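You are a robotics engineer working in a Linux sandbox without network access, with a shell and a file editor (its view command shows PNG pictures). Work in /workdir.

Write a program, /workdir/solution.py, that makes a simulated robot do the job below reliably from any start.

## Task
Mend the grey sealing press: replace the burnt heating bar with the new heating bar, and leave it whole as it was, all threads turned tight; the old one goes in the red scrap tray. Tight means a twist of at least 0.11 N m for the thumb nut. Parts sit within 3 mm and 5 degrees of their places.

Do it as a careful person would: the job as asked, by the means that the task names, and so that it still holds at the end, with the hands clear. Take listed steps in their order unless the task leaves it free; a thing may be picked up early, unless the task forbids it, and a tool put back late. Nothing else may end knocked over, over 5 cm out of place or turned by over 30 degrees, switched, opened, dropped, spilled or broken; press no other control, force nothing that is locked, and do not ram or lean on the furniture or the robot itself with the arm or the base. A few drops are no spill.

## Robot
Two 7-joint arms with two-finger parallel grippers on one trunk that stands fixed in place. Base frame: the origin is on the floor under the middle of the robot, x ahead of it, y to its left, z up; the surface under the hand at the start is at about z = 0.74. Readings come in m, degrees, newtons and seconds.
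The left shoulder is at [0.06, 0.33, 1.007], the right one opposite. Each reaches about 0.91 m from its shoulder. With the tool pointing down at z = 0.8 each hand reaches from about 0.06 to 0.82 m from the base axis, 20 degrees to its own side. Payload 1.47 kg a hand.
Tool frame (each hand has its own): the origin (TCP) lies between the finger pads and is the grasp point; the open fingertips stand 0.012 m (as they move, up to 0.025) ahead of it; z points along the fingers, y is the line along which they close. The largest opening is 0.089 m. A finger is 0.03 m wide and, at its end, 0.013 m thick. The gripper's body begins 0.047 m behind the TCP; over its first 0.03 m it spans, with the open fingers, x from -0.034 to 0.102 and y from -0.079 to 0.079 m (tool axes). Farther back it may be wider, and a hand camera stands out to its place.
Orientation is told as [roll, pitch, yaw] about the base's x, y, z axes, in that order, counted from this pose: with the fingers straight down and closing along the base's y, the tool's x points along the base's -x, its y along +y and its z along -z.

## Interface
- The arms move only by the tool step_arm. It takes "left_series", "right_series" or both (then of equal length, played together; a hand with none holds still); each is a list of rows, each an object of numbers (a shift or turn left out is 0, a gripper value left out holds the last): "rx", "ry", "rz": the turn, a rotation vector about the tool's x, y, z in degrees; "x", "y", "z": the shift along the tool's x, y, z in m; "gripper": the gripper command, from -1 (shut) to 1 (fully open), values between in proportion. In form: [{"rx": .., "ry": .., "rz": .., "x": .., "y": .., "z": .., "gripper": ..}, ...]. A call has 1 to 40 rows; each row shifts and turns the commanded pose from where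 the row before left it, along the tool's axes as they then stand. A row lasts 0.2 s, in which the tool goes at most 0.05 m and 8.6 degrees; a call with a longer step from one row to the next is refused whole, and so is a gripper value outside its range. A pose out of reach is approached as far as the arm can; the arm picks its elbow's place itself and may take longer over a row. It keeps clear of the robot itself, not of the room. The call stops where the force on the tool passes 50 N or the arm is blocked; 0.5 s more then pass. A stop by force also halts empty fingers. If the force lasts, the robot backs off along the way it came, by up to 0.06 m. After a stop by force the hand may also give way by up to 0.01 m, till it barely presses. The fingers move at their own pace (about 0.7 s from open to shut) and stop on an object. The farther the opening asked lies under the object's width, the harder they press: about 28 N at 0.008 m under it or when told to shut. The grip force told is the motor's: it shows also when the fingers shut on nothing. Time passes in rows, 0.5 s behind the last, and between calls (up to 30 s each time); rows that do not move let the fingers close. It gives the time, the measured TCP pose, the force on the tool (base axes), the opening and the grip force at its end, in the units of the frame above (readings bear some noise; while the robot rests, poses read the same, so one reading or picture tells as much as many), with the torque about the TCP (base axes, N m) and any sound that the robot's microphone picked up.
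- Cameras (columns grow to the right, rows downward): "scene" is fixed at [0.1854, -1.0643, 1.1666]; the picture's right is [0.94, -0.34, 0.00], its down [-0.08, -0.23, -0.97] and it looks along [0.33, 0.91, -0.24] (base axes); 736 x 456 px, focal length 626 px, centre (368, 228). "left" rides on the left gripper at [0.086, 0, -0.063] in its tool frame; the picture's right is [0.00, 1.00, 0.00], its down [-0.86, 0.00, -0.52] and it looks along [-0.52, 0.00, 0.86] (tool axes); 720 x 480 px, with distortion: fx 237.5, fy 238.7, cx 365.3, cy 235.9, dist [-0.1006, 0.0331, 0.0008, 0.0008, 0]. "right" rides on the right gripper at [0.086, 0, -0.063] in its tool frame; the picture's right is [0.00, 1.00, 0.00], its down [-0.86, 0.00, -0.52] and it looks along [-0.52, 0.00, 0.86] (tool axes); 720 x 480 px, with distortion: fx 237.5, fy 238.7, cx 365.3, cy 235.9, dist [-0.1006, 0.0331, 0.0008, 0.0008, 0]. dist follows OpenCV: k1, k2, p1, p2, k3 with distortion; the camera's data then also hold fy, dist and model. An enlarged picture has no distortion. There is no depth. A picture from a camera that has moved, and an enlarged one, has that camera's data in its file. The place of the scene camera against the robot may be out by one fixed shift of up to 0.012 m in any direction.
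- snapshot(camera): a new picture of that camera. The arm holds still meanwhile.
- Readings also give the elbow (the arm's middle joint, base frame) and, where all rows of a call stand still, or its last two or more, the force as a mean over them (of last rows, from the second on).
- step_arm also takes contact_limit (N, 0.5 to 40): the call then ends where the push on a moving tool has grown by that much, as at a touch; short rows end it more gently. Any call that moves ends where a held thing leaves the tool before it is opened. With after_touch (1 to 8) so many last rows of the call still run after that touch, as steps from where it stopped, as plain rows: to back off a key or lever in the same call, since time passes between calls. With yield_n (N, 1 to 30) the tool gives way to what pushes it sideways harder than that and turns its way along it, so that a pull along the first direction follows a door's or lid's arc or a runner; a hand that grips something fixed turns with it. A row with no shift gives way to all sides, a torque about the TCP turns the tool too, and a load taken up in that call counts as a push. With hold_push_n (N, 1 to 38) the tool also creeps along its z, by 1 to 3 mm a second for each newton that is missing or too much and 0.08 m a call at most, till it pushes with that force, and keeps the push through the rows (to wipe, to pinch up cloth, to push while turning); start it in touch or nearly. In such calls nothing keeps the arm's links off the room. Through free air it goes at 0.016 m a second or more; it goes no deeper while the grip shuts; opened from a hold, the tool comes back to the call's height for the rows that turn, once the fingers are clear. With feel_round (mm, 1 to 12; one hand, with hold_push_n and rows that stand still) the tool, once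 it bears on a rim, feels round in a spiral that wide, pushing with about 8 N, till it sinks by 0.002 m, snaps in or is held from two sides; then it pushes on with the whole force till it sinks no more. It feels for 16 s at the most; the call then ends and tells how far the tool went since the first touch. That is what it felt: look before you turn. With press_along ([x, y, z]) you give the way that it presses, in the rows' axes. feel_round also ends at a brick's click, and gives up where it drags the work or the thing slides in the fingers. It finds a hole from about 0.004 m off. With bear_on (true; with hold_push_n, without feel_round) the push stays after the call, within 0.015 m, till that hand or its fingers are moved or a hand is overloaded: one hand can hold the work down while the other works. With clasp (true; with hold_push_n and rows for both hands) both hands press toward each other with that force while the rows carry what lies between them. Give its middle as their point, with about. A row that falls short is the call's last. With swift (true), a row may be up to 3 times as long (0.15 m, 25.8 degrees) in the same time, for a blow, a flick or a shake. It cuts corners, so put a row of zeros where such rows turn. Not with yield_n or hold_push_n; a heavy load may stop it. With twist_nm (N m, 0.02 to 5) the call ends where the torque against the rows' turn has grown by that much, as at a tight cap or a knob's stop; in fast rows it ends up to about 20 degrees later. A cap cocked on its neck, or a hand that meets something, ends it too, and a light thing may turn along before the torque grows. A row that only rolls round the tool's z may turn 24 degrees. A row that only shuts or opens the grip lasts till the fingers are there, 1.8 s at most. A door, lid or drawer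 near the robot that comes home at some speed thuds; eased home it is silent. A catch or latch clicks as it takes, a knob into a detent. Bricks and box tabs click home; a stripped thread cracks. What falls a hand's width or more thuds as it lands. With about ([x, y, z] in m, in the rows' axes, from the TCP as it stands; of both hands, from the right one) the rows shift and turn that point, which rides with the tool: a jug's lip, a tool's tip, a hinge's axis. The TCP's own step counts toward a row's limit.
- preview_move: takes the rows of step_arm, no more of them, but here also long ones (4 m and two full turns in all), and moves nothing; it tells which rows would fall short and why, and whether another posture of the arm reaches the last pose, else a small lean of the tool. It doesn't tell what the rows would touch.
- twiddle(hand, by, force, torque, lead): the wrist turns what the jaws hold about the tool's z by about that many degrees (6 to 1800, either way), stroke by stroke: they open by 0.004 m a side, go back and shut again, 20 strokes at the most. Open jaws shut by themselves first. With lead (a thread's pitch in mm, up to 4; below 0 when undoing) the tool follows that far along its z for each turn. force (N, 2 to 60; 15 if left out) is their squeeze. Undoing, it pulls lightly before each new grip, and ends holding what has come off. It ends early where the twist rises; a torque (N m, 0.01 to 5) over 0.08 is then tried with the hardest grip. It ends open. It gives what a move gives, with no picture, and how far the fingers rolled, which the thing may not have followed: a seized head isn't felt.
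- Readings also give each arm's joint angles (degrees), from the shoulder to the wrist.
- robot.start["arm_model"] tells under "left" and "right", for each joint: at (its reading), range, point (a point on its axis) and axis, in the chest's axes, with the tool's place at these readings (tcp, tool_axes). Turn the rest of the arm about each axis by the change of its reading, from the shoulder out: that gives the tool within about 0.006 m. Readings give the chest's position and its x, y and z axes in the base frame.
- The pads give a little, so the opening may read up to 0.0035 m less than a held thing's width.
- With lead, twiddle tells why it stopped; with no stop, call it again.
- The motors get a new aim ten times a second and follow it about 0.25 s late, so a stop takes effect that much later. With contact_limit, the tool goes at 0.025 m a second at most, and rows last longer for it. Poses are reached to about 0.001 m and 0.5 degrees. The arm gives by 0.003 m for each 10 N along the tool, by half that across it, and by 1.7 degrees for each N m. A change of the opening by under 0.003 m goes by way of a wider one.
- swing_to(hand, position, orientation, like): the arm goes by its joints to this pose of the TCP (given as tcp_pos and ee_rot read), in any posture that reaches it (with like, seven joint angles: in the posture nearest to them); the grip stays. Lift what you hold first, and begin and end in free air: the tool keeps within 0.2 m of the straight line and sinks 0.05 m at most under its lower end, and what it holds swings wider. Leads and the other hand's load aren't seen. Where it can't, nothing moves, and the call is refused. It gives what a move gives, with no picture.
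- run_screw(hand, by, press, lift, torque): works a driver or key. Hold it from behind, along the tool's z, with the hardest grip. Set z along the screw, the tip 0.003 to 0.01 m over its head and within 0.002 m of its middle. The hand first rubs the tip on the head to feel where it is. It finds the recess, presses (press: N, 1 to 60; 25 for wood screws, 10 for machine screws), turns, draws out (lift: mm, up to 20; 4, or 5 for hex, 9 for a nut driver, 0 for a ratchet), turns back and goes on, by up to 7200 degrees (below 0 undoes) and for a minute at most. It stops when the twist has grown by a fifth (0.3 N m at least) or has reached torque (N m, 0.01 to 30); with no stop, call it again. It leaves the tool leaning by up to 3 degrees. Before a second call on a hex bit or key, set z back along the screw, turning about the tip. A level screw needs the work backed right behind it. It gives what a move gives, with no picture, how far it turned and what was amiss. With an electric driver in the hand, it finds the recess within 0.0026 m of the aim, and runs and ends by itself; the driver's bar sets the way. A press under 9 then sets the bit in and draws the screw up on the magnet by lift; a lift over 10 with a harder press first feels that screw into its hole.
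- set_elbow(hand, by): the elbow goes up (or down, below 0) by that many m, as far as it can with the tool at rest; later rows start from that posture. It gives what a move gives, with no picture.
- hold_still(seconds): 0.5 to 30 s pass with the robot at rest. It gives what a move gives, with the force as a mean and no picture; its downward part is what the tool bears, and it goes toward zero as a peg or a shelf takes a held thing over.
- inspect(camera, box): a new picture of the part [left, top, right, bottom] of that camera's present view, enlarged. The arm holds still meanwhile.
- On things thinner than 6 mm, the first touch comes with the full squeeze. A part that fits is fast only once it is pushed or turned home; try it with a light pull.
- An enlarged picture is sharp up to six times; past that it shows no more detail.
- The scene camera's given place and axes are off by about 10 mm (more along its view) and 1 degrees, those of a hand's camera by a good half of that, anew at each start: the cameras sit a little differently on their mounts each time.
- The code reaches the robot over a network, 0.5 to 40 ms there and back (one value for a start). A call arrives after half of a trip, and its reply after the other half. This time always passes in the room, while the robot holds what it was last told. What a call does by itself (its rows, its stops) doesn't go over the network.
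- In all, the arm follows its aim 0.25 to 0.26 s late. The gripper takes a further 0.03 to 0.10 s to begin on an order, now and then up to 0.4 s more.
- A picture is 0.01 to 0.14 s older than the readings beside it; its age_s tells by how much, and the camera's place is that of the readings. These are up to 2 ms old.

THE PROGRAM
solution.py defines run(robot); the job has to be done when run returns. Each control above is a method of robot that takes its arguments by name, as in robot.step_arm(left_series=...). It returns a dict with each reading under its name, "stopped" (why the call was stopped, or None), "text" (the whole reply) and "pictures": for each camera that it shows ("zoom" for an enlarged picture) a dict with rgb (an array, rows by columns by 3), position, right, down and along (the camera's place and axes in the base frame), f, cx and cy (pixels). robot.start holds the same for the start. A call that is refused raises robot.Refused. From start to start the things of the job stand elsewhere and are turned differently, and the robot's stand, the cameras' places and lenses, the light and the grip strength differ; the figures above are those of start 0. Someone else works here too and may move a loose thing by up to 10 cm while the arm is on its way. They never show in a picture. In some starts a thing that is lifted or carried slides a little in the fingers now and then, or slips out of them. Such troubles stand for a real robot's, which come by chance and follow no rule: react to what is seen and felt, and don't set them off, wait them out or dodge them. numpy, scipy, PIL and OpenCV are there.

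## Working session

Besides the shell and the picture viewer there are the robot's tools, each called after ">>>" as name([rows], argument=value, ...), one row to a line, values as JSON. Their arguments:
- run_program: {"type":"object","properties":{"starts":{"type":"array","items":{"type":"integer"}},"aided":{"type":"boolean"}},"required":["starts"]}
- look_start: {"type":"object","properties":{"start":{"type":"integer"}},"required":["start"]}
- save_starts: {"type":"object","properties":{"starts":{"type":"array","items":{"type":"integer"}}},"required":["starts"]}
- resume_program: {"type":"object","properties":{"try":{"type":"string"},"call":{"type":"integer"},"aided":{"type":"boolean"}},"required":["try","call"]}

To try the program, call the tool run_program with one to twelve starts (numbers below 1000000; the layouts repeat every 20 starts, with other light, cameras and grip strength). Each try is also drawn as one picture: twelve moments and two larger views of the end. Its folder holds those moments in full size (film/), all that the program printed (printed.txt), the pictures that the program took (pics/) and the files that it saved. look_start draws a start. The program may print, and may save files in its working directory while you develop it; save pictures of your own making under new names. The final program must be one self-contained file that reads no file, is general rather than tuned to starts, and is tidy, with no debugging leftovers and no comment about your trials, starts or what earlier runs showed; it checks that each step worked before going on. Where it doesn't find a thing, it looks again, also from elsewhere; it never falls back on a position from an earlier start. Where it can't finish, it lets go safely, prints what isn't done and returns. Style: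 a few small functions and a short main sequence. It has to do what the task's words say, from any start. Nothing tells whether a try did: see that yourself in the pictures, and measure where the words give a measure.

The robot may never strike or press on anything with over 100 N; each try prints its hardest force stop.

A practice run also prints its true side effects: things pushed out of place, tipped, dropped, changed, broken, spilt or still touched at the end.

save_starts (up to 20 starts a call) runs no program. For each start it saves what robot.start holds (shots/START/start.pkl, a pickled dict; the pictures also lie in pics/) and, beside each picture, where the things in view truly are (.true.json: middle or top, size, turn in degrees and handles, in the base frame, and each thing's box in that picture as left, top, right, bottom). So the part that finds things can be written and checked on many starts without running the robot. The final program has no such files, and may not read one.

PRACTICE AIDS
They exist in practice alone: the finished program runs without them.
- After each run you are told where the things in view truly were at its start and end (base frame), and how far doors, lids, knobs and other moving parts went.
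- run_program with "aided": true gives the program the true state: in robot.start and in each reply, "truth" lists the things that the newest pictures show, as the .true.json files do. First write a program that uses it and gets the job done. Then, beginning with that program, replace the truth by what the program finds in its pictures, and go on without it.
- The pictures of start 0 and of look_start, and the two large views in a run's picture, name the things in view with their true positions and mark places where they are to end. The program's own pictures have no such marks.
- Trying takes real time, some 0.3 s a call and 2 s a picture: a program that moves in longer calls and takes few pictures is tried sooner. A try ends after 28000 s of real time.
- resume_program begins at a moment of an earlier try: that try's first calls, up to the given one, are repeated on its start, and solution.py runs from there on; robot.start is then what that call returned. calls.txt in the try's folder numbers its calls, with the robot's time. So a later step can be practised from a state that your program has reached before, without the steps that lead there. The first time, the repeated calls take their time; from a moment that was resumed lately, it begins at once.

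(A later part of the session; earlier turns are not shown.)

```bash
cd /workdir; cat src/c_parts.py
```

```text
# ---------------------------------------------------------------- the parts

@dataclass(eq=False)
class Lie:
    """How a part looks when it has fallen on its side or back, in a frame under its middle."""
    roll: int  # from upright
    width: float
    contrast: float  # the likeness to expect of its marks
    marks: list


@dataclass(eq=False)
class Shape:
    """A part's looks and measures, in a frame at the middle of its underside whose x runs along it."""
    outlines: list  # edges to fit in close pictures
    marks: list  # a shade, points that have it and points that don't: to find the part in wide pictures
    sights: list  # x and radius of what the close pictures take in
    extent: tuple  # back, front, half width, height
    period: int  # it looks the same after a turn by so many degrees
    width: float = 0.0  # between the fingers
    grip: float = 0.03  # the TCP's height when it is grasped
    play: float = 0.0  # on its seat
    lies: tuple = ()

    def spine(self):
        back, front, half_width, _ = self.extent
        return lattice(np.linspace(back + half_width, front - half_width, 21), [0], [0])

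    def turns(self):
        return [pose(yaw=yaw) for yaw in range(0, 360, self.period)]


@dataclass(eq=False)
class Part:
    name: str
    shape: Shape
    levels: tuple  # the heights at which it may stand
    support: "Part" = None  # what it belongs on in the end
    place: np.ndarray = None  # and where, in the frame of that
    frame: np.ndarray = None  # where it was last seen
    lie: Lie = None  # how it lay then, if not upright
    parking: np.ndarray = None  # where it is to lie meanwhile

    def seat(self):
        return self.support.frame @ self.place

    def goal(self):
        return self.seat() if self.parking is None else self.parking

    def opening(self):
        return self.lie.width + 0.014 if self.lie else self.shape.width + 0.02


def corners(extent):
    back, front, half_width, height = extent
    return lattice((back, front), (-half_width, half_width), (0, height))


def spot(x, radius, margin, z):
    return "brass", ring(x, radius, z, 6), ring(x, radius + margin, z, 10)


def strip(shade, back, front, y, z):
    xs = np.linspace(back + 0.005, front - 0.005, 7)
    beside = lattice(xs, (-y - 0.008, y + 0.008), [z]), lattice((back - 0.008, front + 0.008), np.linspace(-y, y, 5), [z])
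    return shade, lattice(xs, (0.005 - y, y - 0.005), [z]), np.vstack(beside)


def band(shade, back, front, y, z, middle=0.0):
    """Like a strip, but with its points close to the edges."""
    xs, ys = np.linspace(back + 0.003, front - 0.003, 7), middle + y * np.array([-0.6, 0.6])
    beside = lattice(xs, (middle - y - 0.004, middle + y + 0.004), [z]), lattice((back - 0.005, front + 0.005), ys, [z])
    return shade, lattice(xs, ys, [z]), np.vstack(beside)


def joined(mark, on, off):
    return mark[0], np.vstack([mark[1], on]), np.vstack([mark[2], off])


BODY = 0.792  # the top of the press's body, whose frame lies there, with x toward the forks
PIN, STUD, FORK = 0.082, 0.116, 0.17  # along the press
NUT_TIGHT, NUT_LOOSE, ARM_SEAT = 0.003, 0.008, 0.012  # above the body
HANDLE, KNURL = dict(wall=0.008, rounding=0.0087), dict(wall=0.0102, rounding=0.0007)
TABS = (-0.122, -0.108, 0.108, 0.122)

ARM_LIES = (Lie(180, 0.036, 0.7, [band("black", -0.148, -0.11, 0.018, 0.015), band("red", -0.095, 0.095, 0.0095, 0.042)]),
            *(Lie(90 * side, 0.042, 0.6, [band("black", -0.148, -0.057, 0.014, 0.028, -side * 0.01),
                                     band("green", -0.05, 0.185, 0.012, 0.03, -side * 0.005)]) for side in (-1, 1)))
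COVER_LIES = (Lie(180, 0.025, 0.95, [band("cloth", -0.096, 0.096, 0.009, 0.007)]),
              Lie(90, 0.012, 0.5, [joined(band("pale", -0.098, 0.098, 0.006, 0.025),
                                     lattice(TABS, [0.0048], [0.024]), lattice(TABS, [-0.0048], [0.024]))]))
NUT_LIES = (Lie(180, 0.023, 0.8, [("brass", ring(0, 0.01, 0.006, 16), ring(0, 0.0155, 0.006, 16))]),
            Lie(90, 0.023, 0.8, [("brass", np.vstack([lattice((-0.004, 0, 0.004), (-0.0098, 0.0098), [0.011]),
                                                 lattice([0.0095], (-0.006, 0, 0.006), [0.011])]),
                             np.vstack([lattice((-0.0095, 0.0155), (-0.007, 0, 0.007), [0.011]),
                                        lattice([0], (-0.015, 0.015), [0.011]), lattice([0.0105], (-0.011, 0.011), [0.011])]))]))

ARM = Shape([sides("black", -0.135, -0.07, 0.01, 0.0371, **HANDLE), ends("black", -0.141, -0.064, 0.009, 0.0371, **HANDLE)],
            [strip("black", -0.147, -0.057, 0.018, 0.04),
             ("green", lattice(np.linspace(-0.03, 0.12, 8), (-0.006, 0.006), [0.033]), ring(-0.2, 0.02, 0.033, 8))],
            [(-0.1, 0.055)], (-0.15, 0.185, 0.019, 0.045), 360, width=0.031, grip=0.034, lies=ARM_LIES)
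COVER = Shape([sides("cloth", -0.093, 0.093, 0.0115, 0.0117), ends("cloth", -0.0978, 0.0978, 0.009, 0.0117)],
              [strip("cloth", -0.098, 0.098, 0.012, 0.012)], [(-0.085, 0.035), (0.085, 0.035)],
              (-0.129, 0.129, 0.013, 0.012), 180, width=0.0253, grip=0.0275, play=0.0015, lies=COVER_LIES)
NEW_BAR, OLD_BAR = (
    Shape([circle("brass", x, 0.005, 0.0094) for x in (-PIN, PIN)],
          [("brass", ring(x, 0.003, 0.009, 6), lattice(np.linspace(0.6 * x, 0.88 * x, 4), [0], [0.009])) for x in (-PIN, PIN)]
          + [strip(shade, -0.07, 0.07, 0.008, 0.009)], [(-PIN, 0.02), (PIN, 0.02)],
          (-0.092, 0.092, 0.007, 0.009), 180, width=0.0139, grip=0.027, play=0.001,
          lies=(Lie(90, 0.014, 0.6, [band(shade, -0.092, 0.092, 0.006, 0.011)]),))
    for shade in ("pale", "dim"))
NUT = Shape([circle("brass", 0, 0.0106, 0.0148, **KNURL)], [spot(0, 0.006, 0.016, 0.012)],
            [(0, 0.025)], (-0.012, 0.012, 0.012, 0.016), 10, width=0.0225, grip=0.0315, lies=NUT_LIES)
TRAY = Shape([sides("red", -0.105, 0.105, 0.0424, 0.021, wall=0.016), ends("red", -0.1224, 0.1224, 0.028, 0.021, wall=0.016)],
             [strip("red", -0.125, 0.125, 0.046, 0.015)], [(-0.085, 0.07), (0.085, 0.07)], (-0.123, 0.123, 0.043, 0.022), 180)
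PINS = Shape([circle("brass", x, 0.002, 0.006, wall=0.006) for x in (-PIN, PIN)],
             [spot(x, 0.001, 0.007, 0.003) for x in (-PIN, PIN)], NEW_BAR.sights, NEW_BAR.extent, 180)
NUTS = Shape([circle("brass", x, 0.0106, NUT_TIGHT + 0.0148, **KNURL) for x in (-STUD, STUD)],
             [spot(x, 0.006, 0.016, NUT_TIGHT + 0.012) for x in (-STUD, STUD)],
             [(-STUD, 0.025), (STUD, 0.025)], COVER.extent, 180)
PRESS_BLOCKS = ((-0.148, 0.187, 0.041, 0), (-0.135, -0.095, 0.049, -0.015), (0.157, 0.187, 0.028, 0.047),  # body, knob, forks
                (-0.119, -0.113, 0.003, 0.012), (0.113, 0.119, 0.003, 0.012))  # studs
CARD, TRAY_FLOOR = (-0.06, 0.06, 0.025, 0.012), (-0.118, 0.118, 0.038, 0.004)
```

```bash
cd /workdir; cat src/d_hand.py
```

```text
# ---------------------------------------------------------------- the hands

class Trouble(Exception):
    """A step did not work."""


OPEN = 0.089
TIP = 0.0265  # the fingertips' reach past the TCP, when they are nearly shut
KNUCKLE = 0.058  # how far the fingers' links stand out to each side, just above the TCP
REACH = 0.705  # from the shoulder, level, at the height of travel
TRAVEL = 0.90  # the TCP's height at which the fingers clear everything on the bench
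HOME_JOINTS = [-22, -31, 0, 130, 0, 81, -142]
TOOL_AXES = np.array([-1, 1, -1, -1, 1, -1])  # a hand's frame here has z up and x the way its camera looks
MOUNT = rigid([-0.086, 0, 0.063], Rotation.from_matrix([[0, 0.8559, 0.5172], [1, 0, 0], [0, 0.5172, -0.8559]]).as_matrix())
WIDE_BOX, FINGER_BOXES = (120, 0, 600, 320), ((20, 260, 350, 480), (380, 260, 710, 480))
FINGER_EDGES = np.array([  # the silhouette of one open finger, as its camera sees it
    [(-16.41, 51.11, 2.45), (-15.96, 51.36, -9.05)], [(-8.83, 57.82, 26.06), (-8.15, 58.2, 8.06)],
    [(-15.63, 51.18, -10.12), (-15.57, 46.99, -10.18)], [(-10.99, 44.56, -10.9), (10.99, 44.32, -10.43)],
    [(13.86, 44.34, -6.0), (13.85, 44.33, 22.0)], [(-8.9, 70.98, 41.74), (-9.04, 64.12, 35.11)]]) / 1000
FINGERS = [lines("black", FINGER_EDGES), lines("black", FINGER_EDGES[:, ::-1] * [1, -1, 1])]


def gripper_underside(opening):
    """Points on the fingertips, the fingers' links, the gripper's body, its camera and the wrist, in the hand's frame."""
    along, pad = np.linspace(-0.015, 0.015, 4), opening / 2
    half = np.vstack([lattice(along, (pad, pad + 0.007), [-TIP]), lattice(along, [pad + 0.014], [-0.017]),
                      lattice((-0.01, 0.01), np.linspace(0.03, KNUCKLE, 4), [0.012]),
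                      lattice((-0.007, 0.007), (0.07, 0.088), [0.044]), lattice((-0.025, 0.025), (0.01, 0.03, 0.05), [0.047]),
                      lattice((-0.108, -0.09, -0.07, 0.057), [0.015], [0.066]), lattice(4 * along, (0.02, 0.06), (0.14, 0.2))])
    return np.vstack([half, half * [1, -1, 1]])


class Hand:
    def __init__(self, robot, side):
        self.robot, self.side, self.sign = robot, side, 1 if side == "left" else -1
        self.shoulder = np.array([0.06, 0.33 * self.sign])
        self.lens = robot.start["pictures"][side]
        self.mount, self.tint = MOUNT, None
        self.part, self.held, self.thickness = None, None, None  # what it holds, its frame in the hand's, the opening
        self.read(robot.start)
        self.aim = self.pose

    def read(self, reply):
        position, angles, self.force, self.width, self.joints = (
            np.array(reply[f"{self.side}_{name}"])
            for name in ("tcp_pos", "ee_rot", "contact_force", "gripper_width", "joint angles"))
        self.pose = rigid(position, Rotation.from_euler("xyz", angles, degrees=True).as_matrix())

    def play(self, steps, **options):
        """Play steps (shift and rotation vector each); returns why they were stopped, if they were."""
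        rows = [dict(zip(("x", "y", "z", "rx", "ry", "rz"), (np.r_[s[:3], np.degrees(s[3:])] * TOOL_AXES).tolist()))
                for s in steps]
        reply = self.robot.step_arm(**{f"{self.side}_series": rows}, **options)
        self.read(reply)
        for step in steps:
            self.aim = self.aim @ nudge(step)
        if reply["stopped"] or "hold_push_n" in options:
            self.aim = self.pose
        if self.part and abs(self.width - self.thickness) > 0.003:
            lost, self.part, self.aim = self.part, None, self.pose
            lost.frame = self.pose @ self.held
            raise Trouble(f"the {lost.name} slipped out of the {self.side} hand")
        return reply["stopped"]

    def grip(self, width):
        self.read(self.robot.step_arm(**{f"{self.side}_series": [{"gripper": 2 * width / OPEN - 1}]}))

    def grips(self, part):
        return abs(self.width - part.shape.width) < 0.004

    def take(self, part, frame):
        """Shut the fingers on a part that has a frame."""
        if self.width > part.shape.width + 0.002 or part.lie:
            self.grip(0)
        if self.width < 0.005 or not (part.lie or self.grips(part)):
            raise Trouble(f"the fingers missed the {part.name}")
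        self.part, self.thickness = part, self.width
        self.held = np.linalg.inv(rigid(self.pose[:3, 3], self.aim[:3, :3])) @ frame
        self.held[1, 3] = 0

    def rest(self):
        self.read(self.robot.hold_still(seconds=0.5))

    def slide(self, *targets, pace=0.04, roll=8.0, **options):
        """Go straight from pose to pose, by pace (m) or roll (degrees) a row; returns why it was stopped, if it was."""
        path = [self.aim]
        for target in targets:
            way = between(path[-1], target)
            turn = roll if np.abs(way[:5]).max() < 1e-6 else min(roll, 8.0)
            path += stages(path[-1], target, pace, turn)
        steps = [between(a, b) for a, b in zip(path, path[1:])]
        for first in range(0, len(steps), 40):
            if stopped := self.play(steps[first:first + 40], **options):
                return stopped
        return None

    def go(self, *targets, **options):
        stopped = self.slide(*targets, **options)
        if stopped or np.linalg.norm(between(self.pose, targets[-1])[:3]) > 0.008:
            self.aim = self.pose
            raise Trouble(f"the {self.side} hand fell short: {stopped or 'out of reach'}")

    def settle(self, target, within=0.0005):
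        """Go to a pose nearby, and take out what the joints' friction leaves."""
        for _ in range(6):
            self.go(target, pace=0.01)
            miss = between(self.pose, target)
            if max(np.abs(miss[:3]).max(), 0.1 * abs(miss[5])) < within:
                break
            self.aim = self.aim @ nudge(0.5 * between(self.aim, self.pose))

    def wind(self, frame):
        """A yaw, counted the way in which this wrist can turn far."""
        return (self.sign * yaw_of(frame) + 30) % 360 - 30

    def reach(self, frame):
        """From the shoulder to the wrist."""
        return np.linalg.norm(carried(frame, 0.2 * UP)[:2] - self.shoulder)

    def nearest(self, frame):
        """A pose, drawn toward the shoulder as far as it is out of reach."""
        return pose(*unit(self.shoulder - frame[:2, 3]) * max(0, self.reach(frame) - REACH)) @ frame

    def strain(self, frame):
        reach = self.reach(frame)
        return max(reach, 0.7 - reach) + (reach > REACH + 0.03) + abs(self.wind(frame) - 80) / 4000

    def rise(self):
        if self.aim[2, 3] < TRAVEL - 0.005:
            self.go(pose(z=TRAVEL - self.aim[2, 3]) @ self.aim, pace=0.02)

    def route(self, target):
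        """Poses that lead to a target and make wide turns well short of what stands behind the press."""
        turn_from, turn_to = (np.array([min(end[0, 3], 0.5), *end[1:3, 3], self.wind(end)]) for end in (self.aim, target))
        turn = abs(turn_to[3] - turn_from[3])
        stations = np.linspace(turn_from, turn_to, 2 + int(turn / 150)) if turn > 30 else []
        return [pose(x, y, z, self.sign * wind) for x, y, z, wind in stations] + [target]

    def travel(self, target):
        """Rise and cross over to above a pose."""
        self.rise()
        target = pose(z=max(0, TRAVEL - target[2, 3])) @ target
        if np.linalg.norm(between(self.aim, target)) > 0.005:
            self.go(*self.route(target))
            self.aim = self.aim @ nudge(0.3 * between(self.aim, self.pose))

    def withdraw(self):
        """Go aside, and there bring back an elbow that has wandered."""
        home = pose(0.36, 0.45 * self.sign, 1.06, 60 * self.sign)
        self.travel(home)
        if abs(self.joints[2]) > 20:
            try:
                self.read(self.robot.swing_to(hand=self.side, position=home[:3, 3].tolist(),
                                              orientation=[0, 0, yaw_of(home)], like=HOME_JOINTS))
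            except self.robot.Refused:
                self.read(self.robot.set_elbow(hand=self.side, by=-0.15))
            self.aim = self.pose

    def picture(self, box):
        picture = self.robot.inspect(camera=self.side, box=[int(side) for side in box])["pictures"]["zoom"]
        axes = Rotation.from_matrix(np.column_stack([picture[name] for name in ("right", "down", "along")]))
        self.pose = rigid(self.pose[:3, 3], axes.as_matrix() @ MOUNT[:3, :3].T)
        return picture

    def calibrate(self, station):
        """Find how the camera sits on the hand from its open fingers, seen against two backgrounds."""
        pictures = [self.picture(box) for box in FINGER_BOXES]
        self.travel(station)
        self.rest()
        self.tint = bench_colour(self.picture(WIDE_BOX)["rgb"])
        views = [View(picture, MOUNT, self.tint) for picture in pictures + [self.picture(box) for box in FINGER_BOXES]]
        fingers = pose()
        for reach in (0.012, 0.002):
            fingers = fit(FINGERS, views, fingers, [0.01] * 3 + [2] * 3, reach)
        if agreement(FINGERS, fingers, views) < 0.7:
            raise Trouble(f"the {self.side} camera does not make out its fingers")
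        self.mount = np.linalg.inv(fingers) @ MOUNT

    def view(self, box):
        """An enlarged picture of a box of the camera's view, with what the gripper hides marked."""
        view = View(self.picture(box), self.pose @ self.mount, self.tint)
        pad, tip = self.width / 2, 0.027 - 22 * (self.width / 2) ** 2.36
        blocks = [lattice((-0.034, 0.1), (-0.06, 0.06), (0.047, 0.06))]
        for side in (-1, 1):
            blocks.append(lattice((-0.016, 0.016), (side * pad, side * (pad + 0.011)), (-tip, 0.047)))
            blocks.append(lattice((-0.016, 0.016), (side * (pad + 0.005), side * (pad + 0.03)), (0.037 - tip, 0.047)))
        for block in blocks:
            view.hide(carried(self.pose, block))
        return view

    def close_views(self, shape, frame, sights):
        """Enlarged views of places along a part."""
        self.rest()
        views = []
        for along, radius in sights:
            x, y, depth = carried(np.linalg.inv(self.pose @ self.mount) @ frame, [along, 0, shape.extent[3]])
            spread = (x * x + y * y) / depth ** 2
            scale = self.lens["f"] * (1 + self.lens["dist"][0] * spread + self.lens["dist"][1] * spread ** 2) / depth
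            half = np.clip(scale * radius * np.sqrt(1 + spread), 40, 240) * np.array([1.5, 1])
            middle = np.clip([self.lens["cx"] + scale * x, self.lens["cy"] + scale * y], half, [720, 480] - half)
            views.append(self.view([*(middle - half), *(middle + half)]))
        return views
```

```bash
cd /workdir; sed -n 1,310p src/e_job.py
```

```text
# ---------------------------------------------------------------- the bench, and the room on it

STATIONS = ((0.52, 0.2, 1.08, 0), (0.62, 0.17, 1.08, -90), (0.47, 0.12, 1.02, 0), (0.58, 0.26, 1.04, 0))  # of the left hand


class Bench:
    """The two hands, and what is known of the things before them."""

    def __init__(self, robot):
        self.robot = robot
        self.hands = [Hand(robot, side) for side in ("left", "right")]
        self.press, self.tray = Part("press", NUTS, (BODY,)), Part("scrap tray", TRAY, (TABLE,))
        self.arm = Part("press arm", ARM, (BODY + ARM_SEAT, TABLE), self.press, pose(z=ARM_SEAT))
        self.nuts = [Part("thumb nut", NUT, (TABLE, BODY + NUT_LOOSE, BODY + NUT_TIGHT), self.press, pose(x, 0, NUT_LOOSE))
                     for x in (-STUD, STUD)]
        self.cover = Part("cloth cover", COVER, (TABLE, BODY), self.press, pose())
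        self.new_bar = Part("new heating bar", NEW_BAR, (TABLE + CARD[3], TABLE, BODY), self.press, pose())
        self.old_bar = Part("burnt heating bar", OLD_BAR, (TABLE + TRAY_FLOOR[3], TABLE, BODY), self.tray, pose(z=TRAY_FLOOR[3]))
        self.parts = [self.arm, *self.nuts, self.cover, self.new_bar, self.old_bar]
        self.views = {}
        self.grey = self.wood = self.bay = self.ground = None  # charts of the table

    def station(self, hand, number):
        x, y, z, yaw = STATIONS[number]
        return pose(x, y * hand.sign, z, yaw * hand.sign)

    def survey(self, number):
        """Wide views from both hands, kept until they are found to be out of date."""
        if number not in self.views:
            for hand in sorted(self.hands, key=lambda hand: hand.pose[2, 3]):
                hand.travel(self.station(hand, number))
                hand.rest()
            self.views[number] = [hand.view(WIDE_BOX) for hand in self.hands]
        return self.views[number]

    def make_way(self, hand):
        for other in self.hands:
            if other is not hand or abs(hand.joints[2]) > 45:
                other.withdraw()

    def chart_table(self):
        """Chart the bare table and the press's own bay, which ends at a yellow line; anything else may be tall."""
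        views = self.survey(0)
        self.grey, self.wood = bare_table(views)
        yellow = np.median(mean_shade("brass", views, GRID + UP * TABLE), axis=0) * (GRID[0, :, 1] > 0)
        self.bay = GRID[..., 1] < GRID[0, yellow.argmax(), 1]
        front, right = GRID[self.grey].min(axis=0)[:2]
        self.grey |= self.bay & (GRID[..., 1] > right) & (GRID[..., 0] > front + 0.015) & (GRID[..., 0] < self.press.frame[0, 3])
        flat = self.grey | self.wood | (GRID[..., 0] < front)
        for part, margin in ((self.press, 0.07), (self.tray, 0)):
            flat |= widened(covered(carried(part.frame, corners(part.shape.extent))), margin) > 0
        self.ground = np.where(widened(flat, 0.02), TABLE, TABLE + 0.1)
        self.ground[covered(carried(self.new_bar.frame, corners(CARD)))] = TABLE + CARD[3]

    def twins(self, part):
        """The frames of the other parts that look the same."""
        return [other.frame for other in self.parts if other is not part and other.shape is part.shape and part.support]

    def relief(self, without):
        """A chart of how high everything but one part stands."""
        chart = self.ground.copy()
        for extent in (TRAY.extent, TRAY_FLOOR):
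            chart[covered(carried(self.tray.frame, corners(extent)))] = TABLE + extent[3]
        blocks = [(self.press.frame, extent) for extent in PRESS_BLOCKS]
        blocks += [(part.frame, part.shape.extent) for part in self.parts if part is not without]
        for frame, extent in blocks:
            chart = np.maximum(chart, covered(carried(frame, corners(extent))) * (frame[2, 3] + extent[3]))
        return chart


def crowding(relief, frame, points):
    """How many of a frame's points lie inside something."""
    points = carried(frame, points)
    return np.sum(read_off(relief, points) > points[:, 2] + 0.004)


def choose_parking(bench, part, start, hands, reserved=()):
    """A frame near a start where a part and the fingers have room, for one of some hands and for one that reaches its goal."""
    shape, relief = part.shape, bench.relief(part)
    free = (relief == TABLE) & ((bench.grey | bench.wood) if part is bench.arm else widened(bench.grey, 0.006) > 0)
    for other in reserved:
        free &= ~covered(carried(other.parking, corners(other.shape.extent)))
    room = clearance(free) - shape.extent[2]
    elbow_room = np.minimum(room - 0.024, clearance(relief < TABLE + 0.035) - KNUCKLE - 0.008)
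    allowed = (widened(~bench.bay, 0.09) == 0) & (distances(carried(bench.press.frame, [FORK, 0, 0])) > 0.13)
    for group in (hands, in_reach(bench.hands, part.goal())):
        allowed &= np.any([distances(hand.shoulder) < REACH - 0.02 for hand in group], axis=0)
    cost = distances(start[:, 3]) + 8 * np.maximum(GRID[..., 0] - 0.62, 0)

    def score(turn):
        spare = np.minimum(np.min(shifted(room, carried(turn, shape.spine())), axis=0), elbow_room)
        twist = max(abs(hand.wind(turn) - hand.wind(start)) for hand in hands)
        return np.where(allowed & (spare > 0), 15 * np.minimum(spare, 0.025) - cost - (twist / 400) ** 2, -np.inf)

    value, frame = best_frame(((yaw, score(pose(yaw=yaw))) for yaw in range(0, 360, 5)), TABLE)
    if value == -np.inf:
        raise Trouble(f"there is no room to lay the {part.name} down")
    return frame


def in_reach(hands, frame):
    """The hands that reach a frame with ease, or else the nearest."""
    return [hand for hand in hands if hand.reach(frame) < REACH] or [min(hands, key=lambda hand: hand.reach(frame))]


# ---------------------------------------------------------------- finding things

LOOSE, FLAT, IN_FINGERS = (0.01, 0.01, 0.003, 1, 1, 5), (0.01, 0.01, 0, 0, 0, 5), (0.001, 0.0005, 0.006, 0.3, 0.3, 0.5)
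FALLEN_LEVELS = (TABLE, TABLE + 0.012, TABLE + 0.03, BODY, BODY + 0.012)


def odds(bench, part, z, barred):
    """A chart that favours places near a part's last one, and rules out those where it can't be."""
    chart = -sum(distances(frame[:, 3]) < 0.02 for frame in barred if abs(frame[2, 3] - z) < 0.02)
    if part.frame is None:
        return chart
    if part.support:
        relief = bench.relief(part)
        buried, afloat = -widened(-relief, CELL) > z + 0.008, widened(relief, part.shape.extent[1] / 2) < z - 0.02
        chart = chart - (buried | afloat)
    return chart - 0.4 * distances(part.frame[:, 3])


def candidates(bench, part, views, fallen, barred):
    """For each way in which a part may stand or lie, its best score and place in wide views."""
    for lie in part.shape.lies if fallen else [None]:
        for z in FALLEN_LEVELS if fallen else part.levels[:1] if part.frame is None else part.levels:
            marks, contrast = (lie.marks, lie.contrast) if lie else (part.shape.marks, 1)
            yield *search(marks, part.shape.period, views, z, odds(bench, part, z, barred), contrast), lie


def sightings(bench, part):
    """Where and how the wide views show something like a part, the likeliest first, from one station after another."""
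    for number in range(len(STATIONS)):
        for fallen in (False, True) if part.support and part.frame is not None else (False,):
            barred = bench.twins(part)
            for _ in range(2):
                score, frame, lie = max(candidates(bench, part, bench.survey(number), fallen, barred), key=lambda c: c[0])
                if score < 0.15:
                    break
                if part.frame is not None:
                    frame = min((frame @ turn for turn in part.shape.turns()), key=lambda f: abs(between(part.frame, f)[5]))
                yield frame, lie
                barred.append(frame)
    raise Trouble(f"the {part.name} is not to be found")


def grasp_for(hands, shape, *frames):
    """The hand that gets at a part most easily at all of these frames, and its upright pose for the first of them."""
    def grasps(hand, frame):
        return sorted((levelled(frame) @ turn @ pose(z=shape.grip) for turn in shape.turns()), key=hand.strain)

    hand = min(hands, key=lambda hand: max(hand.strain(grasps(hand, frame)[0]) for frame in frames))
    return hand, grasps(hand, frames[0])[0]


def viewpoints(hand, shape, frame, height):
    """Poses for looking along a part: from the nearer side, from above and from the farther side."""
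    grasp = grasp_for([hand], shape, frame)[1]
    above = hand.nearest(pose(*grasp[:2, 3], height, yaw_of(grasp)) @ pose(shape.sights[0][0] + 0.056))
    near, far = sorted((above @ pose(y=side * 0.06) for side in (-1, 1)), key=hand.reach)
    return near, above, hand.nearest(far)


def look(bench, hand, shape, frame, sights, places):
    bench.make_way(hand)
    views = []
    for viewpoint in places:
        hand.travel(viewpoint)
        views += hand.close_views(shape, frame, sights)
    return views


def inspect(bench, hand, part, guess):
    """The exact frame of a part that stands upright near a guess, or None."""
    shape = part.shape
    views = look(bench, hand, shape, guess, shape.sights, viewpoints(hand, shape, guess, TRAVEL)[:2])
    frame = fit(shape.outlines, views, guess, FLAT if part is bench.press else LOOSE, 0.005)
    level = pose(*frame[:2, 3], min(part.levels, key=lambda z: abs(z - frame[2, 3])), yaw_of(frame))
    if misfit(shape, frame, level) < 0.002:
        frame = fit(shape.outlines, views, level, FLAT, 0.002)
    plain_top = shape is not NUT or roughness(views, frame @ pose(z=shape.extent[3]), 0.007) < 0.05
    return frame if plain_top and agreement(shape.outlines, frame, views) > 0.6 else None


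def peer(bench, hand, part, guess):
    """The frame and the lie of a part that lies anyhow near a guess; the lie is None where it isn't there."""
    shape = part.shape
    views = look(bench, hand, shape, guess, [(0, shape.extent[1] + 0.03)], viewpoints(hand, shape, guess, TRAVEL + 0.03))
    relief = -widened(-bench.relief(part), CELL)
    best = 0.55, guess, None
    for lie, yaw in itertools.product(shape.lies, (0, 180)):
        score, frame = home_in(lie.marks, views, guess @ pose(yaw=yaw), -shape.spine()[0, 0])
        if score / lie.contrast > best[0] and crowding(relief, frame, shape.spine() + 0.004 * UP) < 0.6 * len(shape.spine()):
            best = score / lie.contrast, frame if shape is not NUT else levelled(frame), lie
    return best[1:]


def locate(bench, part, hands, *goals):
    """Find a part where it was last seen, or else anywhere; returns the hand that found it."""
    bench.views.clear()
    for guess, lie in itertools.chain([(part.frame, part.lie)], sightings(bench, part)):
        hand = grasp_for(hands, part.shape, guess, *goals)[0]
        if hand.reach(guess) > REACH:
            hand = grasp_for(bench.hands, part.shape, guess)[0]
        if lie:
            guess, lie = peer(bench, hand, part, guess)
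            if not lie:
                continue
        frame = inspect(bench, hand, part, guess)
        if any(apart(twin, guess if frame is None else frame) < 0.012 for twin in bench.twins(part)):
            continue
        if frame is not None:
            if part is not bench.press or misfit(part.shape, frame, part.frame) > part.shape.play:
                part.frame, part.lie = frame, None
            return hand
        if lie:
            part.frame, part.lie = guess, lie
            return hand


def misfit(shape, frame, goal):
    """How far the ends of a part are from where they should be."""
    ends = shape.spine()[[0, -1]]
    return min(np.linalg.norm(carried(frame @ turn, ends) - carried(goal, ends), axis=1).max() for turn in shape.turns())


# ---------------------------------------------------------------- picking up and putting down

def reach_down(hand, grasp, opening):
    hand.travel(grasp)
    hand.grip(opening)
    hand.go(pose(z=0.025) @ grasp, pace=0.01, contact_limit=10)
    hand.settle(pose(z=0.025) @ grasp, 0.001)
    if hand.slide(grasp, pace=0.004, contact_limit=6):
        if hand.pose[2, 3] > grasp[2, 3] + 0.005:
            raise Trouble("the fingers met something on their way down")
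        hand.go(pose(z=0.002) @ hand.aim)


def lift(hand):
    hand.go(pose(z=0.02) @ hand.aim, pace=0.003, contact_limit=14)


def let_go(hand):
    hand.part = None
    if hand.width < OPEN - 0.005:
        hand.grip(min(OPEN, max(hand.width + 0.012, 0.025)))
    hand.rise()
    hand.grip(OPEN)


def pick(bench, hand, part, grasp):
    """Take a part from where it was just seen, and lift it off its seat."""
    bench.make_way(hand)
    if part.shape is NUT and not part.lie and any(apart(part.frame, bench.press.frame @ pose(x)) < 0.005 for x in (-STUD, STUD)):
        unscrew(hand, part)
        hand.take(part, hand.aim @ pose(z=BODY + NUT_LOOSE - NUT_GRIP))
    else:
        reach_down(hand, grasp, part.opening())
        hand.take(part, part.frame)
    lift(hand)


def carry(bench, hand, target):
    """Take the held part to above a pose of the hand, no higher than it needs to clear what lies on the way."""
    path = [hand.aim]
    for station in hand.route(target):
        path += stages(path[-1], station, 0.02, 7)
    shape, relief = hand.part.shape, widened(bench.relief(hand.part), 0.026)
    lowest = np.vstack([carried(hand.held, shape.spine() - 0.12 * shape.extent[1] * UP), gripper_underside(0)])
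    rises = [np.max(read_off(relief, points) - points[:, 2]) + 0.014 for points in (carried(at, lowest) for at in path)]
    heights = np.pad([at[2, 3] + rise for at, rise in zip(path, rises)], 1, "edge")
    heights = np.max([heights[:-2], heights[1:-1], heights[2:]], axis=0)
    hand.go(*(pose(z=z - at[2, 3]) @ at for at, z in zip(path, heights)), pace=0.025)


def put(bench, hand, goal, seated=False):
    """Lower the held part to a frame, by sight and then by touch, and let go of it there."""
    part, shape, relief = hand.part, hand.part.shape, widened(bench.relief(hand.part), 0.01)

    def trouble(frame):
        at = frame @ np.linalg.inv(hand.held)
        return (hand.strain(at) + abs(hand.wind(at) - hand.wind(hand.aim)) / 3000
                + 0.02 * crowding(relief, at, gripper_underside(hand.width)))

    goal = min((goal @ turn for turn in shape.turns()), key=trouble)
    clear = pose(z=0.035 if shape is ARM else 0.02)
    carry(bench, hand, goal @ np.linalg.inv(hand.held))
    hand.go(clear @ goal @ np.linalg.inv(hand.held), pace=0.01, contact_limit=6)
    if seated:
        views = hand.close_views(shape, hand.pose @ hand.held, shape.sights)
        frame = fit(shape.outlines, views, hand.pose @ hand.held, IN_FINGERS, 0.005)
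        if agreement(shape.outlines, frame, views) > 0.2:
            hand.held = np.linalg.inv(hand.pose) @ frame
        hand.settle(clear @ goal @ np.linalg.inv(hand.held))
    target = goal @ np.linalg.inv(hand.held)
    touched = hand.slide(pose(z=-0.012) @ target, pace=0.002, contact_limit=4)
    if seated and shape is not ARM and hand.pose[2, 3] > target[2, 3] + 0.002:
        hand.play([np.zeros(6)] * 3, hold_push_n=4, feel_round=4)
    if seated and (not touched or hand.pose[2, 3] > target[2, 3] + (0.008 if shape is ARM else 0.003)):
        raise Trouble(f"the {part.name} does not go down into its place")
    part.frame = goal
    let_go(hand)


# ---------------------------------------------------------------- the thumb nuts
```

```bash
cd /workdir; sed -n 311,620p src/e_job.py
```

```text
STROKE, STROKE_RISE = 130, 0.00029  # degrees, and what the thread gives for them
NUT_GRIP = BODY + 0.0395  # the TCP's height at a nut on its stud: the fingertips just clear the cover


def stroke_ends(hand, nut):
    """The hand's poses at a nut on its stud, turned fully clockwise and fully anticlockwise."""
    return [pose(*nut.frame[:2, 3], NUT_GRIP, 75 * hand.sign + way * STROKE / 2) for way in (-1, 1)]


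def grip_nut(hand, nut, at):
    if hand.width < 0.028:
        hand.grip(0.031)
    hand.go(at, roll=19)
    hand.grip(0)
    if not hand.grips(nut):
        raise Trouble("the fingers missed the thumb nut")


def comes_free(hand):
    """Pull lightly on what is gripped."""
    here, height = hand.aim, hand.pose[2, 3]
    hand.play([np.r_[0.002 * UP, 0, 0, 0]] * 2 + [np.zeros(6)] * 3)
    if hand.force[2] > -2.5 and hand.pose[2, 3] > height + 0.002:
        return True
    hand.go(here)
    return False


def unscrew(hand, nut):
    """Turn a nut till it is off its thread, and keep hold of it."""
    start, end = stroke_ends(hand, nut)
    reach_down(hand, start, 0.035)
    hand.settle(start)
    for count in range(30):
        grip_nut(hand, nut, start)
        hand.go(end, roll=15)
        if nut.frame[2, 3] + (count + 3) * STROKE_RISE > BODY + NUT_LOOSE and comes_free(hand):
            return
    raise Trouble("the thumb nut does not come off")


def screw_down(bench, hand, nut):
    """Run a nut down its stud, tighten it, and check that it bears the twist and sits low."""
    end, start = stroke_ends(hand, nut)
    reach_down(hand, pose(z=0.003) @ start, 0.035)
    hand.settle(pose(z=0.003) @ start)
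    for count in range(30):
        rise, push = (0.003, 0.0015) if count < 3 else (0, 0)  # a push starts the thread
        grip_nut(hand, nut, pose(z=rise) @ start)
        if push:
            hand.go(pose(z=rise - push) @ start)
        if hand.slide(pose(z=rise - push) @ end, roll=12, twist_nm=0.12):
            break
    for _ in range(4):
        grip_nut(hand, nut, start)
        tight = hand.slide(start @ pose(yaw=-60), roll=2, twist_nm=0.19) and abs(np.degrees(between(start, hand.pose)[5])) < 20
        if tight:
            break
    let_go(hand)
    locate(bench, nut, [hand])
    if not tight or nut.frame[2, 3] > BODY + NUT_TIGHT + 0.002:
        raise Trouble("the thumb nut is not tight")


# ---------------------------------------------------------------- parts that have fallen

MEETING = pose(0.42, 0, 0.94)  # where the hands pass a part to each other


def tipped(yaw, lean):
    """A hand's pose at a nut, leaning about the nut's middle."""
    return pose(z=0.008, yaw=yaw) @ leaning(pitch=lean) @ pose(z=NUT.grip - 0.008)


def holds(part):
    """The poses of a hand that takes a part, in the part's frame, each with its drawback."""
    if part.shape is not NUT:
        return [(pose(along, 0, part.shape.grip, yaw), 3 * abs(along))
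                for along in (0, -0.02, 0.02, -0.04, 0.04) for yaw in (0, 180)]
    on_side = part.lie is not None and part.lie.roll == 90
    return [(tipped(yaw, lean), on_side * abs(yaw) / 60 + lean / 100)
            for yaw in range(-180, 180, 15) for lean in ((-20, -10, 0) if part.lie else (0,))]


def best_hold(bench, part, frame, relief):
    """The best way to take a part at a frame: how cramped it is, its drawback, the hand and its pose."""
    underside = gripper_underside(part.opening())
    return min(((crowding(relief, frame @ hold, underside) + 100 * (hand.reach(frame @ hold) > REACH + 0.03),
                 drawback + hand.strain(frame @ hold), hand, frame @ hold)
                for hold, drawback in holds(part) for hand in bench.hands), key=lambda way: way[:2])


def rake(bench, part, relief):
    """Draw a part out of a tight corner, with the shut fingertips on its top."""
    shape, tips, wider = part.shape, gripper_underside(0), widened(relief, part.shape.extent[2] - 0.004)
    touches = [levelled(part.frame) @ pose(yaw=yaw) @ pose(-0.006, 0, shape.extent[3] + TIP)
               for yaw in (range(0, 360, 30) if shape is NUT else (-90, 90))]
    hand, touch = min(itertools.product(bench.hands, touches),
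                      key=lambda way: 0.1 * crowding(relief, way[1], tips) + way[0].strain(way[1]))

    def trouble(pull):
        swept = sum(crowding(wider, pose(*pull * share) @ part.frame, shape.spine())
                    + crowding(relief, pose(*pull * share) @ touch, tips) for share in (0.25, 0.5, 0.75, 1))
        end = pose(*pull) @ part.frame
        return (swept / 4 + sum(min(best_hold(bench, part, end, chart)[0], 8) for chart in (relief, wider))
                + 20 * np.linalg.norm(pull) + 100 * (not read_off(table, end[None, :3, 3])[0]))

    table = clearance(bench.grey | bench.wood) > 0.02
    pull = min(np.vstack([ring(0, distance, 0, 16) for distance in (0.015, 0.03, 0.05, 0.08, 0.12)]), key=trouble)
    bench.make_way(hand)
    hand.travel(touch)
    hand.grip(0)
    hand.go(pose(z=0.03) @ touch, pace=0.01, contact_limit=6)
    hand.slide(pose(z=-0.008) @ touch, pace=0.002, contact_limit=3)
    hand.slide(pose(*pull) @ hand.aim, pace=0.003, hold_push_n=6)
    part.frame = pose(*pull) @ part.frame
    hand.rise()
    hand.grip(OPEN)


def hand_over(bench, giver):
    """Pass a long part, held on its side or back, to the other hand, which takes it from its top; returns that hand."""
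    part, shape, taker = giver.part, giver.part.shape, next(hand for hand in bench.hands if hand is not giver)
    if abs(giver.width - shape.width) < 0.0025:
        roll, upright = 180, pose(z=shape.extent[3]) @ leaning(roll=180)
    else:
        roll = -90 if part.lie.roll < 0 else 90
        upright = pose(z=shape.width / 2) @ leaning(roll=roll) @ pose(z=-giver.width / 2)
    giver.held = giver.held @ upright
    facing = pose(yaw=180 * (giver.held[1, 2] * giver.sign > -0.5))
    giver.travel(MEETING @ facing)
    giver.go(MEETING @ leaning(roll=-giver.sign * abs(roll) / 2) @ facing)
    frame, along = giver.aim @ giver.held, np.linalg.inv(giver.held)[0, 3]
    grasp = frame @ pose(along + (0.05 if along < 0.01 else -0.05), 0, shape.grip, 180 * (frame[0, 0] > 0))
    back = pose(z=0.18)
    taker.travel(levelled(grasp @ back))
    taker.grip(shape.width + 0.03)
    taker.go(grasp @ back, grasp @ pose(z=0.05))
    taker.go(grasp, pace=0.005, contact_limit=8)
    taker.take(part, frame)
    giver.part = part.lie = None
    giver.grip(giver.width + 0.02)
    giver.go(giver.aim @ back, levelled(giver.aim @ back))
    giver.grip(OPEN)
    giver.withdraw()
    taker.go(levelled(grasp))
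    return taker


def lay_aside(bench, hand, part):
    """Lay the held part on free table; one that has fallen is turned toward upright on the way."""
    if part.lie and part.shape is NUT:
        lean = -np.degrees(np.arcsin(hand.aim[2, 0]))
        hand.held = np.linalg.inv(tipped(0, min(lean + 70, 60)))
    elif part.lie and part is not bench.old_bar and part.frame[2, 2] > 0.997 and part.frame[2, 3] < TABLE + 0.015:
        hand = hand_over(bench, hand)
    put(bench, hand, choose_parking(bench, part, levelled(hand.aim @ hand.held), [hand]))


# ---------------------------------------------------------------- the job

ATTEMPTS, SHIFTS = 6, 8


def move(bench, part):
    """Bring a part to its goal, from wherever and however it lies; returns the hand that saw it there."""
    support = part.support if part.parking is None else None
    seated = support is bench.press
    within = 0.028 if not seated else 0.003 if part is bench.arm else 0.007
    for _ in range(SHIFTS):
        hand = locate(bench, part, bench.hands, part.goal())
        upright = not part.lie or support is bench.tray
        highest = carried(part.frame, part.shape.spine())[:, 2].max()
        if upright and misfit(part.shape, part.frame, part.goal()) < within and highest < part.goal()[2, 3] + within / 3:
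            return hand
        if upright and support and not (seated and on_press(part)):
            locate(bench, support, [hand])
            hand = locate(bench, part, bench.hands, part.goal())
        shift(bench, hand, part, seated)
    raise Trouble(f"the {part.name} is not in its place")


def on_press(part):
    return part.frame[2, 3] > TABLE + 0.02


def shift(bench, hand, part, seated):
    """Take a part to its goal where that can be done in one go, or else to where it is easier to take."""
    relief = widened(bench.relief(part), CELL)
    grasps = sorted((part.frame @ turn @ pose(z=part.shape.grip) for turn in part.shape.turns()), key=hand.strain)
    grasps = [grasp for grasp in grasps if on_press(part) or not crowding(relief, grasp, gripper_underside(part.opening()))]
    direct = (not part.lie or part is bench.old_bar) and not (seated and on_press(part))
    if direct and grasps and max(hand.reach(part.frame), hand.reach(part.goal())) < REACH + 0.03:
        pick(bench, hand, part, grasps[0])
        put(bench, hand, part.goal(), seated)
        return
    cramped, _, hand, grasp = best_hold(bench, part, part.frame, relief)
    if cramped and not on_press(part):
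        rake(bench, part, relief)
    else:
        pick(bench, hand, part, grasp)
        lay_aside(bench, hand, part)


def fasten(bench, nut):
    screw_down(bench, move(bench, nut), nut)


def empty_hands(bench):
    """Take the fingers off the work, and lay aside what a hand still holds."""
    for hand in sorted(bench.hands, key=lambda hand: hand.part is not None):
        if hand.part:
            bench.make_way(hand)
            lift(hand)
            put(bench, hand, choose_parking(bench, hand.part, levelled(hand.aim @ hand.held), [hand]))
        let_go(hand)


def persist(step, bench, *arguments):
    """Do a step, starting it afresh where it goes wrong."""
    for attempt in range(ATTEMPTS):
        try:
            if attempt:
                empty_hands(bench)
            return step(bench, *arguments)
        except (Trouble, bench.robot.Refused) as trouble:
            if attempt == ATTEMPTS - 1:
                raise
            print(f"{trouble}; trying again")


def note_press(bench):
    """Note where the parts are that are still on the press."""
    for nut in bench.nuts:
        nut.frame = nut.seat() @ pose(z=NUT_TIGHT - NUT_LOOSE)
    bench.cover.frame = bench.old_bar.frame = bench.press.frame


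def plan_parking(bench, parts):
    for number, part in enumerate(parts):
        part.parking = None
        part.parking = choose_parking(bench, part, part.frame, in_reach(bench.hands, part.frame), parts[:number])


def look_round(bench):
    """Calibrate the cameras, find the press, the new bar and the tray, and plan where to lay parts down."""
    for hand in bench.hands:
        hand.calibrate(bench.station(hand, 0))
    bench.views.clear()
    for part in (bench.arm, bench.new_bar, bench.tray):
        part.frame = None
        part.frame = next(sightings(bench, part))[0]
    bench.press.frame = bench.arm.frame @ pose(z=-ARM_SEAT)
    note_press(bench)
    bench.chart_table()
    plan_parking(bench, [bench.cover, bench.arm])


def look_again(bench):
    """With the arm off, measure where the press stands, and plan where to lay the other parts."""
    for part in (bench.tray, bench.press):
        locate(bench, part, bench.hands)
    note_press(bench)
    plan_parking(bench, [bench.cover, *bench.nuts])


def mend(bench):
    persist(look_round, bench)
    persist(move, bench, bench.arm)
    persist(look_again, bench)
    for part in (*bench.nuts, bench.cover, bench.old_bar):
        persist(move, bench, part)
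    for part, landmarks in zip((bench.new_bar, bench.cover, *bench.nuts, bench.arm), (PINS, NEW_BAR, COVER, COVER, NUTS)):
        part.parking, bench.press.shape = None, landmarks
        persist(fasten if part.shape is NUT else move, bench, part)


def clear_hands(bench):
    empty_hands(bench)
    for hand in bench.hands:
        hand.withdraw()


def run(robot):
    bench = Bench(robot)
    try:
        mend(bench)
        print("The press is mended, and the burnt bar is in the scrap tray.")
    except (Trouble, robot.Refused) as trouble:
        print(f"The press is not mended: {trouble}.")
    try:
        persist(clear_hands, bench)
    except (Trouble, robot.Refused) as trouble:
        print(f"The hands are not clear: {trouble}.")
```

```bash
cd /workdir; cat dev/t2.py dev/lv.py dev/ds.py dev/x5.py; cat lg.sh ev.sh; nproc
```

```text
from ds import *
import time,sys,types
C=pickle.load(open('c4.pkl','rb'))
def sv(s,side,tag='survey'):
    p=pics(f'015_start{s}',tag,side)[0]; return View(p,handpose(p)@C[s,side][0],C[s,side][1]),p['truth']
FAKE=types.SimpleNamespace(start=pickle.load(open('../shots/0/start.pkl','rb')))
ims=[]
Hand.calibrate=lambda *a:None
for s in range(12):
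    (a,ta),(b,tb)=sv(s,'left'),sv(s,'right'); T={t['name']:t for t in ta+tb}
    B=Bench(FAKE); B.survey=lambda n:[a,b]; t0=time.time()
    try: look_round(B)
    except Trouble as e: print(e)
    t1=time.time(); out=[]
    for part,n,dy in ((B.arm,'cloth cover',180),(B.new_bar,'new heating bar',0),(B.tray,'red scrap tray',0)):
        t=T[n]; out.append('%d z %.3f'%(np.linalg.norm(part.frame[:2,3]-t['centre'][:2])*1000,part.frame[2,3]))
    G=GRID+UP*TABLE; im=np.where((GRID[...,1]>0)[...,None],a.colours(G)[0],b.colours(G)[0]); im=im*170; im[B.grey|B.wood]*=[0.8,1.1,0.8]; im[B.ground>0.8]*=[1.2,0.6,0.6]; im=np.clip(im,0,255).astype(np.uint8)
    def draw(part,f,c): cv2.polylines(im,[cv2.convexHull(cells_of(carried(f,corners(part.shape.extent)))[:,::-1].copy())],True,c,1)
    for part in B.parts:
        if part.parking is not None: draw(part,part.parking,(0,0,255))
    # both-hands places, with all else parked
    out.append('reach L %.3f R %.3f'%tuple(h.reach(B.press.frame) for h in B.hands))
    for part,c in ((B.arm,(255,0,255)),(B.cover,(255,255,0)),(B.new_bar,(0,255,255)),(B.nuts[0],(255,255,255))):
        if part is B.cover:
            for q in B.parts[:4]: q.frame=q.parking
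        try: draw(part,choose_parking(B,part,part.frame,[B.hands[0]]),c)
        except Trouble as e: out.append(str(e))
    print(s,' | '.join(out),'%.1f %.1f'%(t1-t0,time.time()-t1))
    ims.append(im[::-1,::-1])
sheet(ims,3,1.25)
from ds import *
_cache={}
def views_of(run,ids):
    if run not in _cache:
        P=pics(run,load=False); F=pickle.load(open(f'/workdir/runs/{run}/fits.pkl','rb')); cal={}
        for f in F:
            if f['name']!='FINGERS':
                for i,cam,tint,hid in f['views']: cal[P[i]['side']]=(np.linalg.inv(handpose(P[i]))@cam,tint)
        for f in F:
            if f['name']=='FINGERS':
                i,cam,tint,hid=f['views'][0]; cal[P[i]['side']]=(np.linalg.inv(f['frame'])@MOUNT,tint)
        _cache[run]=P,cal
    P,cal=_cache[run]; out=[]
    for i in ids:
        p=dict(P[i]); p['rgb']=np.array(Image.open(p['file']).convert('RGB')); mount,tint=cal[p['side']]
        h=Hand.__new__(Hand); h.pose=handpose(p); h.mount,h.tint,h.width=mount,tint,p['w']; h.picture=lambda box:p
        v=h.view(None); v.p=p; out.append(v)
    return out
def truth(v,name): return [t for t in v.p['truth'] or [] if t['name']==name and 'centre' in t]
def fmt(f): return f"{(f[:3, 3] * 1000).round(1)} {Rotation.from_matrix(f[:3, :3]).as_euler('xyz', degrees=True).round(1)}"
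import sys, pickle, glob, numpy as np, cv2
from PIL import Image
sys.path.insert(0,'/workdir/dev')
from vlib import sheet
for f in sorted(glob.glob('/workdir/src/[a-e]_*.py')): exec(compile(open(f).read(),f,'exec'))
np.set_printoptions(precision=4, suppress=True, linewidth=200)
def pics(run,tag=None,side=None,load=True):
    P=pickle.load(open(f'/workdir/runs/{run}/pics.pkl','rb'))
    files=sorted(glob.glob(f'/workdir/runs/{run}/pics/*_zoom.png'),key=lambda f:int(f.split('/')[-1].split('_')[0]))
    for p,f in zip(P,files): p['file']=f
    P=[p for p in P if (tag is None or p['tag'].startswith(tag)) and (side is None or p['side']==side)]
    if load:
        for p in P: p['rgb']=np.array(Image.open(p['file']).convert('RGB'))
    return P
def handpose(p):
    axes=Rotation.from_matrix(np.column_stack([p[n] for n in ('right','down','along')])).as_matrix()@MOUNT[:3,:3].T
    return rigid(p['p'],axes)

def mend(bench):
    look_round(bench)
    pickle.dump([(v.idx, v.camera, v.tint, v.hidden) for v in bench.survey(0)], open('sv.pkl', 'wb'))
#!/bin/bash
# lg.sh run from to
awk -v a=$2 -v b=$3 '{ if (match($0,/^  #[0-9]+/)) n=substr($0,4,RLENGTH-3)+0; if (n>=a && n<=b) print }' /workdir/runs/$1/log.txt | sed -e "s/contact_limit/cl/; s/stopped in row/row/; s/the force on the tool changed by as much as was asked.*/force/; s/  */ /g; s/\[ /[/g; s/ \]/]/g" | cut -c1-${4:-210}
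#!/bin/bash
# ev.sh run from to [width]: events only
./lg.sh $1 $2 $3 ${4:-200} | grep -v '^ #[0-9]* t=' | grep -v "SWING\|^FIT [0-9]* [A-Z_]* flat\|STEP empty\|STEP choose" | sed -e 's/^FIT [0-9]* //; s/moved \[[^]]*\] //; s/press arm/arm/g; s/thumb nut/nut/g; s/heating bar/bar/g; s/cloth cover/cover/g; s/\[-*0\. -*0\. /[/g'
2
```

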